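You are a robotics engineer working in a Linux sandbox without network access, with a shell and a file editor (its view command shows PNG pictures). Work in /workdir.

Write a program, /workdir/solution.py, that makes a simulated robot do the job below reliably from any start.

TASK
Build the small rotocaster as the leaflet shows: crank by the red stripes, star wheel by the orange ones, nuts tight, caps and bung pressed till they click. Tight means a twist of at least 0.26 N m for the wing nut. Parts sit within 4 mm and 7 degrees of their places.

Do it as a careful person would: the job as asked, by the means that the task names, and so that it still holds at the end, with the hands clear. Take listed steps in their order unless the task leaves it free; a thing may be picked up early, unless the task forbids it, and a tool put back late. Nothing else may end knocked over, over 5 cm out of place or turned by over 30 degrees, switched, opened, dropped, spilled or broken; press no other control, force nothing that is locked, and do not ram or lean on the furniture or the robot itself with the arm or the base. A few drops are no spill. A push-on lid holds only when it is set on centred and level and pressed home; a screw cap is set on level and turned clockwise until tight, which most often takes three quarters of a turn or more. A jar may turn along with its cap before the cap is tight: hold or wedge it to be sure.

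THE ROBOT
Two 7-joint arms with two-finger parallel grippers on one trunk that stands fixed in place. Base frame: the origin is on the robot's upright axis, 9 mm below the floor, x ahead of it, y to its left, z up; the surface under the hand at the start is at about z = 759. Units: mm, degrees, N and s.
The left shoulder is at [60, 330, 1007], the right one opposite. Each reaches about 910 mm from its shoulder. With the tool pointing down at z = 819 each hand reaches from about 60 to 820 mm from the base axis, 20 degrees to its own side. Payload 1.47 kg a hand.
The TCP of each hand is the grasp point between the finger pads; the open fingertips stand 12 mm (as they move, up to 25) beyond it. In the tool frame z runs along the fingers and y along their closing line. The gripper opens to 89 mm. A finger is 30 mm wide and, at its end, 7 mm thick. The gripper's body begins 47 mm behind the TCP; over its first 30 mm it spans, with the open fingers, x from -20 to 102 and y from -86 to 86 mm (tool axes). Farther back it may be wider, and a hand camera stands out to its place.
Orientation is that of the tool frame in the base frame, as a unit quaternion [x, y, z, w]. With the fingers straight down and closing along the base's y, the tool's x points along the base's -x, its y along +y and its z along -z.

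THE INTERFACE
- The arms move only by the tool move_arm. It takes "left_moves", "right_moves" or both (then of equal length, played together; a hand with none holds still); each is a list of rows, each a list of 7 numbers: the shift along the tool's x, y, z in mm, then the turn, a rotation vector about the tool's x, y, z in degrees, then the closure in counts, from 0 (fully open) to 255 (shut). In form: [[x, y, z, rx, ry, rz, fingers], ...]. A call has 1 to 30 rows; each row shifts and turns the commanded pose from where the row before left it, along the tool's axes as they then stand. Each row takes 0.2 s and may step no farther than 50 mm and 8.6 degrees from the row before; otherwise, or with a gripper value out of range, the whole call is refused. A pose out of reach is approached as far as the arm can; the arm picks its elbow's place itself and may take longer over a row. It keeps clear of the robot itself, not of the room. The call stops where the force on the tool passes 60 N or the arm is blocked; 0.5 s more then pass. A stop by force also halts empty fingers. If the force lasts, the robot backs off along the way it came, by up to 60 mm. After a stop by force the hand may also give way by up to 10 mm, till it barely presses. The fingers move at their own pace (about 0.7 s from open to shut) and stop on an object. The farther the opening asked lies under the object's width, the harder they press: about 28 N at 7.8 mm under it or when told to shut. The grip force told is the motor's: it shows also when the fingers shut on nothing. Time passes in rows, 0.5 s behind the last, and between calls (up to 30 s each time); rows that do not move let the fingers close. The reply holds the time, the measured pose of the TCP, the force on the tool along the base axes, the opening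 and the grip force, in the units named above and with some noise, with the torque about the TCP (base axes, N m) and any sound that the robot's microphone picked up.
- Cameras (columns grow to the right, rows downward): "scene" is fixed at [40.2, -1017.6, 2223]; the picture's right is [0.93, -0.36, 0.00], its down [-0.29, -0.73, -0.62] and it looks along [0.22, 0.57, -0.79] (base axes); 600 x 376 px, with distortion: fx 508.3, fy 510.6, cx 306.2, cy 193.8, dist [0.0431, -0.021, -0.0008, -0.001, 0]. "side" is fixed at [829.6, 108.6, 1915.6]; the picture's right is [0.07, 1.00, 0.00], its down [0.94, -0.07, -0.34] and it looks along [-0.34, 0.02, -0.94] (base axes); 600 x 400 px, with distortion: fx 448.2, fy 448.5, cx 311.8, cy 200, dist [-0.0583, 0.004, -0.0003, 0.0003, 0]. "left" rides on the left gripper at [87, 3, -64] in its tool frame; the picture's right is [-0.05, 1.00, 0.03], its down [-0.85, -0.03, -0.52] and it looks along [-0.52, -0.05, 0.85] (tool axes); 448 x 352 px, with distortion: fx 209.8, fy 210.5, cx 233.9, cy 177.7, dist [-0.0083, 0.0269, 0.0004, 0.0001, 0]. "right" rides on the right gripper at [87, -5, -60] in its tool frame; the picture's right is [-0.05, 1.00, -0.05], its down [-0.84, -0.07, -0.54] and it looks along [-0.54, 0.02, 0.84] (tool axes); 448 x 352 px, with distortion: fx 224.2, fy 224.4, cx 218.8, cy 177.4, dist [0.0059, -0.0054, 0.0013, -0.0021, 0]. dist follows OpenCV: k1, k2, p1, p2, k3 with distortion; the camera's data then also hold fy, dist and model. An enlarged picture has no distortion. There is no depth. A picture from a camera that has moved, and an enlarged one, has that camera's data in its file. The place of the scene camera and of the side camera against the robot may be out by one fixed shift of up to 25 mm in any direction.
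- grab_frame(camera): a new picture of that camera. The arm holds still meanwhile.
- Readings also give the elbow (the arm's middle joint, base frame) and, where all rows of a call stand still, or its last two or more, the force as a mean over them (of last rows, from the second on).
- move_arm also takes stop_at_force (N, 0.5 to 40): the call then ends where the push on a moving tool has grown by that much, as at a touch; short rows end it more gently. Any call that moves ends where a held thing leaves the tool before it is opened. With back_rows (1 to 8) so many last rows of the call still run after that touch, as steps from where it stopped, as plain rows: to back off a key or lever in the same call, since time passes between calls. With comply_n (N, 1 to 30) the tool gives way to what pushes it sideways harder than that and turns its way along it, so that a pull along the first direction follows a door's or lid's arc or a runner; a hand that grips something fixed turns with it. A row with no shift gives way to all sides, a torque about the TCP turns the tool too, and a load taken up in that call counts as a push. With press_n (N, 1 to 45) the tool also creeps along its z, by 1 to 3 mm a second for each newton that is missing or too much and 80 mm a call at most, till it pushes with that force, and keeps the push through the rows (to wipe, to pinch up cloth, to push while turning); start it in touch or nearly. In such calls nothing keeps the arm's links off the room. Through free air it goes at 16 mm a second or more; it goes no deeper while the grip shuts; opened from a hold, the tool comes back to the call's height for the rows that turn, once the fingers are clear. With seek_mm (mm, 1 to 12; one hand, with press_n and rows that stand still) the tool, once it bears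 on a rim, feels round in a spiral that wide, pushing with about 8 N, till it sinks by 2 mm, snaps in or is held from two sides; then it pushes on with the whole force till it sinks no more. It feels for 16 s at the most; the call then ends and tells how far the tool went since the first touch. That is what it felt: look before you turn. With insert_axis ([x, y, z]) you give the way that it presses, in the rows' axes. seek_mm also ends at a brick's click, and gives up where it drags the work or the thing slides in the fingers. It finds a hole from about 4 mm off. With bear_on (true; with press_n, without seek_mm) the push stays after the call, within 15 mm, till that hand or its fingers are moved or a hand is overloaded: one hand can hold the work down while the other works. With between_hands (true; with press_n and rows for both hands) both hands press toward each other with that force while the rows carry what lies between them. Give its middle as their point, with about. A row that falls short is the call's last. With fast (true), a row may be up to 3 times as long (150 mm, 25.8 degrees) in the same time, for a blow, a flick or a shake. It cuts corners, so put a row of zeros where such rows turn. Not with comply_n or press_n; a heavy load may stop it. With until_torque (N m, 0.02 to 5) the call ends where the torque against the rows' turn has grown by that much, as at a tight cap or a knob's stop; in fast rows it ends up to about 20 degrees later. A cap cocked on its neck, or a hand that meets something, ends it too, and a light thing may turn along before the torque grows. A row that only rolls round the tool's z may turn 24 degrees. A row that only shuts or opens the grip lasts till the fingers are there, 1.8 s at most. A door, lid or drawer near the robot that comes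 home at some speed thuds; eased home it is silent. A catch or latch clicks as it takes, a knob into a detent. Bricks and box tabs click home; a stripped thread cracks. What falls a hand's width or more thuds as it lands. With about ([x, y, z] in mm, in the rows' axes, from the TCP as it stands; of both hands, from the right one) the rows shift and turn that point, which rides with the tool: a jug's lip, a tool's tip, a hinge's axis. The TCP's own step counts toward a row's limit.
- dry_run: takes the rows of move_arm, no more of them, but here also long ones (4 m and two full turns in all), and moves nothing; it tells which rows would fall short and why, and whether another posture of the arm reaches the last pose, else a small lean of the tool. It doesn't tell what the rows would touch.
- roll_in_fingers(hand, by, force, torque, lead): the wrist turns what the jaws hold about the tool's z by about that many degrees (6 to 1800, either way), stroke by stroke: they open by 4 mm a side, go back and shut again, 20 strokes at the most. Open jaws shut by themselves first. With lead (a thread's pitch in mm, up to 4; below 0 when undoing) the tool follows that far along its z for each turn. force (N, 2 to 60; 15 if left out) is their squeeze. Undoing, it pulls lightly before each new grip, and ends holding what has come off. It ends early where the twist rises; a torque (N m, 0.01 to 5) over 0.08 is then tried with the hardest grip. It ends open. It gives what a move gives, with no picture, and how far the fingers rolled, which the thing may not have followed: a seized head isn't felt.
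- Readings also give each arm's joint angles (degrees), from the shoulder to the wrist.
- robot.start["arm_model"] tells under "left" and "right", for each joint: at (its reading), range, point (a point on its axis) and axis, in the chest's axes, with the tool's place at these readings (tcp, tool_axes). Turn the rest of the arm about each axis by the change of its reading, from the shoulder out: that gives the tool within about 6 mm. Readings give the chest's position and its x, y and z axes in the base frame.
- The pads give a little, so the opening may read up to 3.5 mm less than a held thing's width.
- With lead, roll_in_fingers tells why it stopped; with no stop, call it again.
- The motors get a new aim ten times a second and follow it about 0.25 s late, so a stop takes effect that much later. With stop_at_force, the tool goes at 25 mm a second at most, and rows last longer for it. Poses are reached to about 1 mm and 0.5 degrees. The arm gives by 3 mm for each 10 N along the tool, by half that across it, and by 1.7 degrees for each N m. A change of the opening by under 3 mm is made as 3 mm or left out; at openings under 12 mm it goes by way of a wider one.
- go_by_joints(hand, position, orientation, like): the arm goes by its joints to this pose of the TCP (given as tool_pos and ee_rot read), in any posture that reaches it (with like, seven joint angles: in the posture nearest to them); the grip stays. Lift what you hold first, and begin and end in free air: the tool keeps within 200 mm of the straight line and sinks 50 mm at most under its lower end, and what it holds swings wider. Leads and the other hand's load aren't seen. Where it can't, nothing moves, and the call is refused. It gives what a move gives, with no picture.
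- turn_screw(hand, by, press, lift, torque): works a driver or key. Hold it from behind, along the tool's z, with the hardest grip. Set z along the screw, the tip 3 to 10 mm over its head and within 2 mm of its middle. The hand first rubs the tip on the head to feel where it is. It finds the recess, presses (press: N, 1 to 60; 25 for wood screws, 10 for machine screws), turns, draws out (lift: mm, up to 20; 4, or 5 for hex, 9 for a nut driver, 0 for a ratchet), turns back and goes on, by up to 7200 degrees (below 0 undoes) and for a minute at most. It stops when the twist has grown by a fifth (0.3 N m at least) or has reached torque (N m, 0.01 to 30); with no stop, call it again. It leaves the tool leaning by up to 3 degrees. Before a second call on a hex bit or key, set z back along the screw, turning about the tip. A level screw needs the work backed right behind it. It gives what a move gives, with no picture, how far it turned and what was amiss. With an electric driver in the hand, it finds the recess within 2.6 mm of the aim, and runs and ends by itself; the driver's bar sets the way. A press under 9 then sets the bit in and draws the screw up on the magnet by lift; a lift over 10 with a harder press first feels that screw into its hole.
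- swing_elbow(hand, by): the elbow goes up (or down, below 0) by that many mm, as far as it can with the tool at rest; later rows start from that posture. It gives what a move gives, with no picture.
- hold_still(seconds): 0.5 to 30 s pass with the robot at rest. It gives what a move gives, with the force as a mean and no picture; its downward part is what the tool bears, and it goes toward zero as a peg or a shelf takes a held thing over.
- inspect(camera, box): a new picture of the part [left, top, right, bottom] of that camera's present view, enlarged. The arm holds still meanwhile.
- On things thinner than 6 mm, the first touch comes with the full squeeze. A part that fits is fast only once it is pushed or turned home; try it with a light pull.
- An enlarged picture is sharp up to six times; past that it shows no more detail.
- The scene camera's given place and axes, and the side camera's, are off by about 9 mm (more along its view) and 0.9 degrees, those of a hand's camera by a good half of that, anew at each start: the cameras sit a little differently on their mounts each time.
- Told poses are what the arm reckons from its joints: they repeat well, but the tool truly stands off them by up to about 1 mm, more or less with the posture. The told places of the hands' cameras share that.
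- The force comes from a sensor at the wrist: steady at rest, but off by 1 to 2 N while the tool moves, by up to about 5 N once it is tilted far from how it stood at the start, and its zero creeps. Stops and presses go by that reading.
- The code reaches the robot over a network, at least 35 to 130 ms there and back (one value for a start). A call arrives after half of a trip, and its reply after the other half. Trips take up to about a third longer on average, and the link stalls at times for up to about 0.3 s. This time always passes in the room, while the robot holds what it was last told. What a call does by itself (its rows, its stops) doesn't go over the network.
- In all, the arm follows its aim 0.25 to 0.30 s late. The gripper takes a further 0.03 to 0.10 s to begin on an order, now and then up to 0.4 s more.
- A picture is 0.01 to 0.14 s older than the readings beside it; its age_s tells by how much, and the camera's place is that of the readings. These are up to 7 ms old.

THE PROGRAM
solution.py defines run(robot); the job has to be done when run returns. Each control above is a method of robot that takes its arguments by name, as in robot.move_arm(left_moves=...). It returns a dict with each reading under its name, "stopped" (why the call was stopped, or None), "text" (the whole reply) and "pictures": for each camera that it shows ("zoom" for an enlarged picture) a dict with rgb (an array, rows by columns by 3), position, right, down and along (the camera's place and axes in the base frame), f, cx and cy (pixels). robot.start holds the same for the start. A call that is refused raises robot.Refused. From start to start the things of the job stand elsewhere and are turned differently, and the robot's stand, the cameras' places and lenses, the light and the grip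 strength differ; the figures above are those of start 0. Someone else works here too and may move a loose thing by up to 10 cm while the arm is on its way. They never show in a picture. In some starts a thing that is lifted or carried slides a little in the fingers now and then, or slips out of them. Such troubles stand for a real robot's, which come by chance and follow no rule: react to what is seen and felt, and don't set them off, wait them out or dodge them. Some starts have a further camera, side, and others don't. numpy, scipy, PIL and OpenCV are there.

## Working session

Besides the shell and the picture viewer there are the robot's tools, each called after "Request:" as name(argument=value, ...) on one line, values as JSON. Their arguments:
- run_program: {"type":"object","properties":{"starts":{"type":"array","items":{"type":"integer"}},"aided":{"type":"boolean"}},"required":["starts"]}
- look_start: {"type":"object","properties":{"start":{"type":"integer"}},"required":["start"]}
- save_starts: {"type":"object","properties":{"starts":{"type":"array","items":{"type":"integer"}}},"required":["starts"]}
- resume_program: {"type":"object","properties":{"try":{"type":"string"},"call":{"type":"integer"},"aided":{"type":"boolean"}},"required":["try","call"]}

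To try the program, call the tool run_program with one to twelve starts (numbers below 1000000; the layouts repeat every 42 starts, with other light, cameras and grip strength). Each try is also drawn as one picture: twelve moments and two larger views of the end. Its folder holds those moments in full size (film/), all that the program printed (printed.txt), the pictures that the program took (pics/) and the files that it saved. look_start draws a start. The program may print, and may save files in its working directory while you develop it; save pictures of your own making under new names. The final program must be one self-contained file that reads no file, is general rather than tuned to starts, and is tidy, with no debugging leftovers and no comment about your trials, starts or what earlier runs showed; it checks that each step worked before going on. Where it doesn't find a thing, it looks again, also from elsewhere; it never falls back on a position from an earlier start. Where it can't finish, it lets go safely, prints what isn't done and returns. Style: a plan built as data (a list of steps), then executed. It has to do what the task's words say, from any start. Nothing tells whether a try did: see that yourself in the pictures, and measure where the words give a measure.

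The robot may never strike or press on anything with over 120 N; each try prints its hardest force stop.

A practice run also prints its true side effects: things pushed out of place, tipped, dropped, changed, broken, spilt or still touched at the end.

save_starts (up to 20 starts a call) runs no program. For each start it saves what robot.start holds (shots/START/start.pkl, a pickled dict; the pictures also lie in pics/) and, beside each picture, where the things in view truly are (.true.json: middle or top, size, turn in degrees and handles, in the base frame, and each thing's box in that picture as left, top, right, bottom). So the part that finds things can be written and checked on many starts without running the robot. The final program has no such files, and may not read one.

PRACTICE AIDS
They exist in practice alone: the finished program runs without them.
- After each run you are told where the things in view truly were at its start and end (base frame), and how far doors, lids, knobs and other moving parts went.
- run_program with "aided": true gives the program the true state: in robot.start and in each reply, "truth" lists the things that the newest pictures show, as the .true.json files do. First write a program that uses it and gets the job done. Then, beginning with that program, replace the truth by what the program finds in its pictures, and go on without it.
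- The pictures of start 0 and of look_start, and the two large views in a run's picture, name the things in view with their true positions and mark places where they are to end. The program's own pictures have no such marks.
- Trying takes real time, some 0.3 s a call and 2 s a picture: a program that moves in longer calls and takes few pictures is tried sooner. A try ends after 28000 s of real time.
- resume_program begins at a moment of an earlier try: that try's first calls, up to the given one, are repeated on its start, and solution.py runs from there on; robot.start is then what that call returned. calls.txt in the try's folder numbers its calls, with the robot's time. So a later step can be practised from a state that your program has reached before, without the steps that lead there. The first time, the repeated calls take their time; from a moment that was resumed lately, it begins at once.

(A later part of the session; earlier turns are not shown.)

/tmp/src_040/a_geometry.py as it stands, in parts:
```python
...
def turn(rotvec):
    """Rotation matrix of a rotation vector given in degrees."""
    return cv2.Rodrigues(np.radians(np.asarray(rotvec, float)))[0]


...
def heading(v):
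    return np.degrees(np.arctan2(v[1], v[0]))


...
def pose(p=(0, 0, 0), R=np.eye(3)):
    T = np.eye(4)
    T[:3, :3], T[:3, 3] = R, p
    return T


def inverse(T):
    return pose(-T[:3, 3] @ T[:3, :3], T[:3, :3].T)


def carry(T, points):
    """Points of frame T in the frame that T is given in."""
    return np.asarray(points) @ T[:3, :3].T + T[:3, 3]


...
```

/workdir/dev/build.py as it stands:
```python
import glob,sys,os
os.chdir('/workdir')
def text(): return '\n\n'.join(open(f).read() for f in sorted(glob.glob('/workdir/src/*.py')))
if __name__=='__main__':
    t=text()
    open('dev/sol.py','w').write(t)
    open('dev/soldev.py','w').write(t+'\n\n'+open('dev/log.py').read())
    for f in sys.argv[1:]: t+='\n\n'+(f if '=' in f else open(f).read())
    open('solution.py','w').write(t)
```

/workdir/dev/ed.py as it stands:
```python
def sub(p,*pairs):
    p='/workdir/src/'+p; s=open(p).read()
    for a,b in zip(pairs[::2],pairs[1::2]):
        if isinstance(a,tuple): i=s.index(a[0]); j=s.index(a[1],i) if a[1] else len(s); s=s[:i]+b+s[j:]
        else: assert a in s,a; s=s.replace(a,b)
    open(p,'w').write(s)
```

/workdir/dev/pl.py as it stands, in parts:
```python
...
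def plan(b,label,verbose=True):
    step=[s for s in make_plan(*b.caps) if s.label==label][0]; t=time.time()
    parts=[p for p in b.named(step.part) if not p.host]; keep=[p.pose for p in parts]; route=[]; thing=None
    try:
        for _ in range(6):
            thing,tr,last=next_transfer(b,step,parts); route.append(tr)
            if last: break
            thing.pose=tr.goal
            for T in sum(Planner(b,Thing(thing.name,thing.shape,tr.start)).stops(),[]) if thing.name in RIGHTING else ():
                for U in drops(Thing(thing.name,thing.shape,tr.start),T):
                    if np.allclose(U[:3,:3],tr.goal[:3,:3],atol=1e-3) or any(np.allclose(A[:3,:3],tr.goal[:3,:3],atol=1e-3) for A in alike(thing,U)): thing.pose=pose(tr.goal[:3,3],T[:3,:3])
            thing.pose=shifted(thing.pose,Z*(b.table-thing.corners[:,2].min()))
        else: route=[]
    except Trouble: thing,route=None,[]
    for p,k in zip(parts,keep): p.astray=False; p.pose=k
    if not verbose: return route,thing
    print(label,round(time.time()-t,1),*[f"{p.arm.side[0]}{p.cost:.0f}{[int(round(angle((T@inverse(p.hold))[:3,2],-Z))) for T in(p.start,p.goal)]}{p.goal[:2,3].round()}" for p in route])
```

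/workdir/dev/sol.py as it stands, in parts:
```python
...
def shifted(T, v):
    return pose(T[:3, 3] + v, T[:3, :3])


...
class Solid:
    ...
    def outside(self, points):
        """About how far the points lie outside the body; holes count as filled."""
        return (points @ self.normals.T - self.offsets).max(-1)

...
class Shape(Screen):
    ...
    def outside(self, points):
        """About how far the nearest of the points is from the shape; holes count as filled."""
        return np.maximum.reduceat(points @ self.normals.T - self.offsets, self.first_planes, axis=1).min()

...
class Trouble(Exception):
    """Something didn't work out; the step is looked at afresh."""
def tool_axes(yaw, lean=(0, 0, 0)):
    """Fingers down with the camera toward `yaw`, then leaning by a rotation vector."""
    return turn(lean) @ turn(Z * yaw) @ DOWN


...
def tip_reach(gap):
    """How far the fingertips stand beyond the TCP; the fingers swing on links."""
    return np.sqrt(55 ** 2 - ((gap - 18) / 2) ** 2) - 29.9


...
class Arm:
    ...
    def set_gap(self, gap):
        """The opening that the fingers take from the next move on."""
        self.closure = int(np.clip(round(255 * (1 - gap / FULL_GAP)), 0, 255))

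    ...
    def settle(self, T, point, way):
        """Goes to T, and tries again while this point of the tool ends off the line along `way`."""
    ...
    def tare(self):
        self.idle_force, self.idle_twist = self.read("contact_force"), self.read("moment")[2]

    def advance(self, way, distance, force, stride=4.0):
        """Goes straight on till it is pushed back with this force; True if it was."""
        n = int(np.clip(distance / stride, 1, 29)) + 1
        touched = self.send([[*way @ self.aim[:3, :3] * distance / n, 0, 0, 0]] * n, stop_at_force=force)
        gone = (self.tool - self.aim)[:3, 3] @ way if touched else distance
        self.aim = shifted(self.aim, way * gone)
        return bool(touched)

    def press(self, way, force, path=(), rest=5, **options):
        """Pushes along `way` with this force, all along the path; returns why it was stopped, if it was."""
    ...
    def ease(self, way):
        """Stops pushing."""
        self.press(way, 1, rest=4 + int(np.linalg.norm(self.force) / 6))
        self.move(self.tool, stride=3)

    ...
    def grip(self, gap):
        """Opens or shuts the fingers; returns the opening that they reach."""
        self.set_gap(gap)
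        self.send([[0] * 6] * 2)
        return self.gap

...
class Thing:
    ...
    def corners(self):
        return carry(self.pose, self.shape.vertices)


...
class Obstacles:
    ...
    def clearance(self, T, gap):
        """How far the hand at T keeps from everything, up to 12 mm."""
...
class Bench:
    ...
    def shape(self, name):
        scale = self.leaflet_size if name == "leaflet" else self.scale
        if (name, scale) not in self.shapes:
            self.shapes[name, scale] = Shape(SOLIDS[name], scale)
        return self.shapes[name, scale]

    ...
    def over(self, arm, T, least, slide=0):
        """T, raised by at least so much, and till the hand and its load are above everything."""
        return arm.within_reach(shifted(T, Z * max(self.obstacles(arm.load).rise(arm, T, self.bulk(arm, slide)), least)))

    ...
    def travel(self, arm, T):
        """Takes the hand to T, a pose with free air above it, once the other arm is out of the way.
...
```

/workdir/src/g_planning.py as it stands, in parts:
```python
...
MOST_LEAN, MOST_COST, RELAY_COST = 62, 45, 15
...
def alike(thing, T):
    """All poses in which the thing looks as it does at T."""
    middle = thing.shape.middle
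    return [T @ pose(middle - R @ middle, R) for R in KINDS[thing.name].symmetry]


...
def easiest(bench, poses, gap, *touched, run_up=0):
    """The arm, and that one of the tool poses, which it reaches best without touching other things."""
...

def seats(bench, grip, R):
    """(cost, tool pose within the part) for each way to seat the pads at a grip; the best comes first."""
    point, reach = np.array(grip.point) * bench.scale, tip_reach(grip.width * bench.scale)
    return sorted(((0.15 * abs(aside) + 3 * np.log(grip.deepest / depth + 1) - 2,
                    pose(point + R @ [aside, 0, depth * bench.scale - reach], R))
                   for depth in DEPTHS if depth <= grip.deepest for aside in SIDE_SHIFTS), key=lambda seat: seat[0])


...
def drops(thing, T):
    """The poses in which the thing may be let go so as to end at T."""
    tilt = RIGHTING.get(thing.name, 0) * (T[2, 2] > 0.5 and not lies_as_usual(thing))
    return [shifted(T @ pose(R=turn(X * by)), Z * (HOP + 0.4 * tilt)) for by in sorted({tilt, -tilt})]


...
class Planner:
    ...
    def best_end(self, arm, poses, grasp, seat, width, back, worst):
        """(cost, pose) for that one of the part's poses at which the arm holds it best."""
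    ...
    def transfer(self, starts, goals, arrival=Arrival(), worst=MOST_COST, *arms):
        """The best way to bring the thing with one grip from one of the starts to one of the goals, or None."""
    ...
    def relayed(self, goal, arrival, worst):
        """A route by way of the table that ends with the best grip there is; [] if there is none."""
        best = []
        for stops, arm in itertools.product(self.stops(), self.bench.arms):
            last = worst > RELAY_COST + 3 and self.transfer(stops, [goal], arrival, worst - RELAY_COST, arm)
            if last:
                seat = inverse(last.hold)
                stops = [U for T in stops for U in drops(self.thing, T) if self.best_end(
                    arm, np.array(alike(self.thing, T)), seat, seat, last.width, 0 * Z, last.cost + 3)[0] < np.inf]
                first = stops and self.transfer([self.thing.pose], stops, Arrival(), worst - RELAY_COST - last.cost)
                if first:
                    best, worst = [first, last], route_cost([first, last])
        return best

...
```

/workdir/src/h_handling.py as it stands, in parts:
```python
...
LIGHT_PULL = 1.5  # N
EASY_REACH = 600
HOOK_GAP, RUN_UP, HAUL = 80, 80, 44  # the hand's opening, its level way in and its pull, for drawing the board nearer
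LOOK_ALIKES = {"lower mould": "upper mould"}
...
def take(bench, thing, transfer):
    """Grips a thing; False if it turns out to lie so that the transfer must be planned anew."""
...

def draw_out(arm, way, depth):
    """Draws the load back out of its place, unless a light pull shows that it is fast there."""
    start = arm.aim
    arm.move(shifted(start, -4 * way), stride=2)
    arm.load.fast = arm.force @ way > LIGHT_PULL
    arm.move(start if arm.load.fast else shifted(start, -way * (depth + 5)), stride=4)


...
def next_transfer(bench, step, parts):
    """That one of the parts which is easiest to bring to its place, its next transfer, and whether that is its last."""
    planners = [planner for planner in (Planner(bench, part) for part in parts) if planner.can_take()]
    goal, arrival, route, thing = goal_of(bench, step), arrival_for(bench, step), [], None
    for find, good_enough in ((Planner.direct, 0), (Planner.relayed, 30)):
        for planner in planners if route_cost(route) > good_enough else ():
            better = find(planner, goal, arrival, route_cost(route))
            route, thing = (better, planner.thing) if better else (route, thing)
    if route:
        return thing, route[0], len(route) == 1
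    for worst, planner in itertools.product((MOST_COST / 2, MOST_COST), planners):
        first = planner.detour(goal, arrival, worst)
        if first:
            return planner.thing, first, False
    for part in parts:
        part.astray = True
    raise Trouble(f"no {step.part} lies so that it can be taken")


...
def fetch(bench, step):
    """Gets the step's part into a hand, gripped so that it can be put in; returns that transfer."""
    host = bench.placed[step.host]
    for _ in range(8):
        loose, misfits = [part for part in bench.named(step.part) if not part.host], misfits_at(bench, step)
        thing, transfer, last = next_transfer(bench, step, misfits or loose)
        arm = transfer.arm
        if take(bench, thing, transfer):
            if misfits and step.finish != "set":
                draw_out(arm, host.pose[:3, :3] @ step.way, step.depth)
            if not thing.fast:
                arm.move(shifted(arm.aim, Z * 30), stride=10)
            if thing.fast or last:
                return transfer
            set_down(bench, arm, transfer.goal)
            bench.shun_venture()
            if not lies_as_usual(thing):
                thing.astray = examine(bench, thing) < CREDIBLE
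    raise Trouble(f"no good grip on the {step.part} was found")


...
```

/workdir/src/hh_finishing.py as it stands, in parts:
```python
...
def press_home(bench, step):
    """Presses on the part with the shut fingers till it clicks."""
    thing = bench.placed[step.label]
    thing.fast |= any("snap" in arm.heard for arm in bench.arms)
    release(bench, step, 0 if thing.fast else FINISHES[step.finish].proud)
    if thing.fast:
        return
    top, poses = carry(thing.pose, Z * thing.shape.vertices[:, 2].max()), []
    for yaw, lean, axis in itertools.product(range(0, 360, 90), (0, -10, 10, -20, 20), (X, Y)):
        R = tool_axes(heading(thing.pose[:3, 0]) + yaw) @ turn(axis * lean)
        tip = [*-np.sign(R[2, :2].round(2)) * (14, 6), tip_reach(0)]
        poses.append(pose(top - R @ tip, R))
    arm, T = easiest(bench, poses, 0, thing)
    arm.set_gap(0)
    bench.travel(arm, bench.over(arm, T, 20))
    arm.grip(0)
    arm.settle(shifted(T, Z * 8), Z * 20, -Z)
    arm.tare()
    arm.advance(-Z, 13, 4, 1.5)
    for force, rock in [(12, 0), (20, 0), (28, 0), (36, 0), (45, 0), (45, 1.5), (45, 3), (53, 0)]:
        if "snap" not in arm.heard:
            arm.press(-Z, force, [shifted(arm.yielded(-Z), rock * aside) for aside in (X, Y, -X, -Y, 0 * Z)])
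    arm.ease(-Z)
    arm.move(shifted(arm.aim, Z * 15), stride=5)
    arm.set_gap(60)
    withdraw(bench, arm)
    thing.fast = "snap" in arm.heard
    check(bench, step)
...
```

```bash
cd /workdir/dev; cat > e.py <<'E'
from ed import sub
sub('g_planning.py',
("                seat = inverse(last.hold)\n","                first = stops and"),'''                seat = inverse(last.hold)
                costs = [self.best_end(arm, np.array(alike(self.thing, T)), seat, seat, last.width, 0 * Z, MOST_COST)[0]
                         for T in stops]
                stops = [U for T, cost in zip(stops, costs) if cost < min(costs) + 5 for U in drops(self.thing, T)]
''',
'''def seats(bench''','''def fingertips_on(thing, leans):
    """Tool poses that have the shut fingers' lowest edge on top of the thing."""
    skin = carry(thing.pose, thing.shape.skin)
    top = skin[skin[:, 2] > skin[:, 2].max() - 1]
    top = np.r_[(top.min(0) + top.max(0))[:2] / 2, top[:, 2].max()]
    for yaw, lean, axis in itertools.product(range(0, 360, 90), leans, (X, -X, Y, -Y)):
        R = tool_axes(heading(thing.pose[:3, 0]) + yaw) @ turn(axis * lean)
        yield pose(top - R @ [*-np.sign(R[2, :2].round(2)) * (14, 6), tip_reach(0)], R)


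def seats(bench''')
E
python3 e.py; cd ..; grep -n "skin" src/a_geometry.py; sed -n '/^class Shape/,/def outside/p' src/a_geometry.py; sed -n '/^def search/,/^def survey/p' src/f_survey.py | head -90
```

```text
207:        self.skin = np.vstack([self.vertices, self.points[::2]])
class Shape(Screen):
    """A thing made of solids, with points spread along its edges."""

    def __init__(self, solids, scale=1.0):
        super().__init__([solid.scaled(scale) for solid in solids])
        self.spacing = np.clip(self.radius / 25, 1.0, 3.0)
        self._sample_edges(self.spacing)
        self.skin = np.vstack([self.vertices, self.points[::2]])
        self.normals = np.vstack([solid.normals for solid in self.solids])
        self.offsets = np.concatenate([solid.offsets for solid in self.solids])
        self.first_planes = np.cumsum([0] + [len(solid.offsets) for solid in self.solids[:-1]])

    def outside(self, points):
def search(bench, name, known_views=(), near=None):
    """Searches for a part, first near where it was last; returns the new views."""
    views, rejected = [], []
    for places in (None, SECOND_LOOK, FIRST_LOOK):
        if name not in missing(bench):
            break
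        if places:
            views += look_over(bench, places)
        elif near is not None:
            ground = [*near[:2], bench.table] + 200 * np.array([X, -X, Y, -Y])
            views += close_ups(bench, nearest_arm(bench, near), ground, CLOSE_LOOKS, 400, 3)
        if views:
            take_stock(bench, views, name)
        found = candidates(bench, name, [*known_views, *views], thorough=True)
        tried = len(rejected)
        for score, T in found:
            middle = carry(T, bench.shape(name).middle)
            fresh = all(np.linalg.norm(middle - point) > 20 for point in rejected)
            if score > FAINT and fresh and len(rejected) < tried + 2 and is_new(bench, name, T):
                thing = bench.add(name, T)
                if examine(bench, thing) > CREDIBLE * (1.4 if on_board(bench, middle) else 1):
                    continue
                thing.pose, thing.examined = T, False
                if score < CREDIBLE:
                    bench.things.remove(thing)
                    rejected.append(middle)
    bench.letdowns += rejected
    return views


def find_build(bench):
    """Finds the board again, with all that is built on it."""
    board, kind = bench.placed["board"], Kind(1, "red", SINGLE)
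    views = list(close_ups(bench, nearest_arm(bench, board.middle), board.corners, CLOSE_LOOKS, 450, 3))
    trials = [trial for view in views for trial in spot(view, board.shape, kind, [Z], [board.corners[:, 2].min()], [])]
    score, T = ranked(board.shape, [board.pose, *distinct(trials, board.shape, kind, 4)], views, [], kind)[0]
    if score < FAINT:
        raise Trouble("the base board can't be made out")
    bench.shift(board, T)
    board.examined = True
    take_stock(bench, views)
```

```bash
cd /workdir/dev; cat > e.py <<'E'
from ed import sub
sub('g_planning.py',
("def fingertips_on(","def seats("),'''def fingertips_on(thing, point, leans):
    """Tool poses that have the shut fingers' lowest edge on this point of the thing."""
    for yaw, lean, axis in itertools.product(range(0, 360, 90), leans, (X, Y)):
        R = tool_axes(heading(thing.pose[:3, 0]) + yaw) @ turn(axis * lean)
        yield pose(point - R @ [*-np.sign(R[2, :2].round(2)) * (14, 6), tip_reach(0)], R)


''')
sub('hh_finishing.py',
("    top, poses = carry(","    for force, rock in"),'''    top = carry(thing.pose, Z * thing.shape.vertices[:, 2].max())
    arm = touch(bench, thing, fingertips_on(thing, top, (0, -10, 10, -20, 20)))
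''')
sub('h_handling.py',
"def draw_out(",'''def touch(bench, thing, poses):
    """Sets the shut fingers down on a thing, in the easiest of these tool poses; returns that arm."""
    arm, T = easiest(bench, poses, 0, thing)
    arm.set_gap(0)
    bench.travel(arm, bench.over(arm, T, 20))
    arm.grip(0)
    arm.settle(shifted(T, Z * 8), Z * 20, -Z)
    arm.tare()
    arm.advance(-Z, 13, 4, 1.5)
    return arm


def drag_free(bench, thing):
    """Drags a part with the fingertips away from whatever it lies too close to."""
    skin, obstacles = carry(thing.pose, thing.shape.skin), bench.obstacles(thing)

    def crowding(shift):
        return sum(np.exp(-other.shape.outside(carry(inverse(other.pose), skin + shift * share)) / 15)
                   for other in obstacles.things for share in (0.25, 0.5, 1))

    shift = min((turn(Z * a) @ X * DRAG for a in range(0, 360, 15)), key=crowding)
    top = min(skin, key=lambda point: np.linalg.norm(point - thing.middle) - 10 * point[2])
    poses = fingertips_on(thing, top, range(-60, 61, 15))
    arm = touch(bench, thing, [T for T in poses if obstacles.clearance(shifted(T, shift), 0) > 1])
    arm.press(-Z, 4, [shifted(arm.aim, shift)])
    thing.pose = shifted(thing.pose, shift)
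    arm.ease(-Z)


def draw_out(''',
"EASY_REACH = 600\n","EASY_REACH, DRAG = 600, 55\n",
'''    for part in parts:
        part.astray = True
    raise Trouble(f"no {step.part} lies so that it can be taken")
''','''    return None, None, False
''',
'''        arm = transfer.arm
        if take(bench, thing, transfer):
''','''        if not transfer:
            for part in misfits or loose:
                part.astray = True
                if part.examined and not misfits and part.corners[:, 2].min() < bench.table + 30:
                    drag_free(bench, part)
            raise Trouble(f"no {step.part} lies so that it can be taken")
        arm = transfer.arm
        if take(bench, thing, transfer):
''')
E
python3 e.py; sed -i 's/thing,tr,last=next_transfer(b,step,parts); route.append(tr)/thing,tr,last=next_transfer(b,step,parts); route.append(tr)\n            if not tr: raise Trouble("")/' pl.py; cd ..; python3 dev/build.py dev/log.py "UNTIL='star wheel'" "_LIMIT=3000" "RESUME=('040_start73',677)"; grep -n "UNTIL" dev/log.py
```

```text
91:    if step.label==UNTIL: raise RuntimeError('until')
144:RESUME=UNTIL=None; _LIMIT=3000
```

Request:
resume_program(try="040_start73", call=677)

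```text
start 73: the program ran to its end; ended at 1168 s after 72 calls; force stops 0; side effects: none; picture: runs/041_start73/film.png
truly, at the start (base frame, mm): caster base board middle [624.0, 20.0, 767.0], turned -14.0 degrees; upright middle [722.0, -341.0, 823.0], turned 173.0 degrees; frame rest middle [477.0, 504.0, 804.0], turned -91.0 degrees; upright middle [715.0, -399.0, 823.0], turned 171.0 degrees; frame rest middle [692.0, 587.0, 804.0], turned -89.0 degrees; striker peg middle [363.0, -508.0, 769.0], turned -177.0 degrees; outer frame middle [824.0, 389.0, 760.0], turned 83.0 degrees; inner frame middle [519.0, 288.0, 780.0], turned 138.0 degrees; star wheel middle [708.0, -458.0, 784.0], turned 83.0 degrees; crank middle [400.0, 1.0, 755.0], turned -92.0 degrees; lower mould half middle [718.0, -263.0, 759.0], turned 148.0 degrees; upper mould half middle [380.0, -411.0, 757.0], turned 125.0 degrees; clamp batten middle [458.0, -172.0, 751.0], turned -145.0 degrees; blue bearing cap middle [594.0, -194.0, 756.0], turned -137.0 degrees; blue bearing cap middle [366.0, -185.0, 753.0], turned 56.0 degrees; black bearing cap middle [512.0, -297.0, 753.0], turned -106.0 degrees
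truly, at the end (base frame, mm): caster base board middle [559.0, 34.0, 767.0], turned -19.0 degrees; upright middle [440.0, 75.0, 824.0], turned -109.0 degrees; frame rest middle [538.0, -28.0, 812.0], turned -19.0 degrees; upright middle [678.0, -6.0, 824.0], turned -109.0 degrees; frame rest middle [580.0, 96.0, 812.0], turned -19.0 degrees; striker peg middle [580.0, 28.0, 776.0], turned 159.0 degrees; outer frame middle [568.0, 32.0, 883.0], turned -19.0 degrees; inner frame middle [554.0, 24.0, 903.0], turned -19.0 degrees; star wheel middle [708.0, -458.0, 784.0], turned 83.0 degrees; crank middle [706.0, -42.0, 885.0], turned -19.0 degrees; lower mould half middle [718.0, -263.0, 759.0], turned 148.0 degrees; upper mould half middle [380.0, -411.0, 757.0], turned 125.0 degrees; clamp batten middle [458.0, -172.0, 751.0], turned -145.0 degrees; blue bearing cap middle [678.0, -6.0, 894.0], turned 71.0 degrees; blue bearing cap middle [440.0, 75.0, 894.0], turned 71.0 degrees; black bearing cap middle [582.0, 106.0, 894.0], turned -18.0 degrees
c699 crank: no crank lies so that it can be taken
c749 tep.label==UNTIL: raise RuntimeError('until')
                          ^^^^^^^^^^^^^^^^^^^^^^^^^^^
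RuntimeError: until

c749 real 789 cpu 21 pics 18
```

```bash
cd /workdir; grep -v "go_b\|cand" runs/041_start73/log.txt | cut -c1-170 | head -14; python3 dev/build.py dev/log.py "_LIMIT=12000"
```

```text
[669s c677 p0] == STATE crank
[691s c691 p6]  examine crank 0.55 [367.5  14.  755. ] [-0.01 -0.01  1.  ]
[703s c696 p6]    move l {'stop_at_force': 4} -> stopped in row 9 (left hand): the force on the tool changed by as much as was asked; the commanded pose now li  [358.8  2
[708s c697 p6]    move l {'press_n': 4.3} ->   [306.9  33.9 787.5] F [ 0.7 -0.8  3.9] M [0.06 0.11 0.02] g 0.0
[709s c698 p6]    move l {'press_n': 1.3} ->   [306.5  35.2 787.4] F [ 0.5 -0.6  0.8] M [0.08 0.08 0.02] g 0.0
[710s c699 p6] PRINT crank: no crank lies so that it can be taken
[712s c701 p6]   (state)
[731s c714 p12]  examine crank 0.56 [315.3  27.9 754.4] [-0.03 -0.01  1.  ]
[731s c714 p12]  take crank right 4.21 [13, 15] w 17.18 [315.  28. 754.]
[741s c720 p13]    sight crank [0.4 0.2 0.1] [-0.  -0.   0.1] sup 0.83
[755s c730 p14]    hand crank [-0.2 -0.4  0. ] [ 0.2  0.  -0. ] sup 0.8
[756s c731 p15]    sight outer frame [-0.5 -1.4 -0.1] [ 0.1 -0.  -0.4] sup 0.75
[761s c735 p16]    hand crank [-0.3 -0.1  0.2] [ 0.1  0.  -0.1] sup 0.84
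[761s c735 p16]    host outer frame [-0.  0.  0.] [0. 0. 0.] sup 0.0
```

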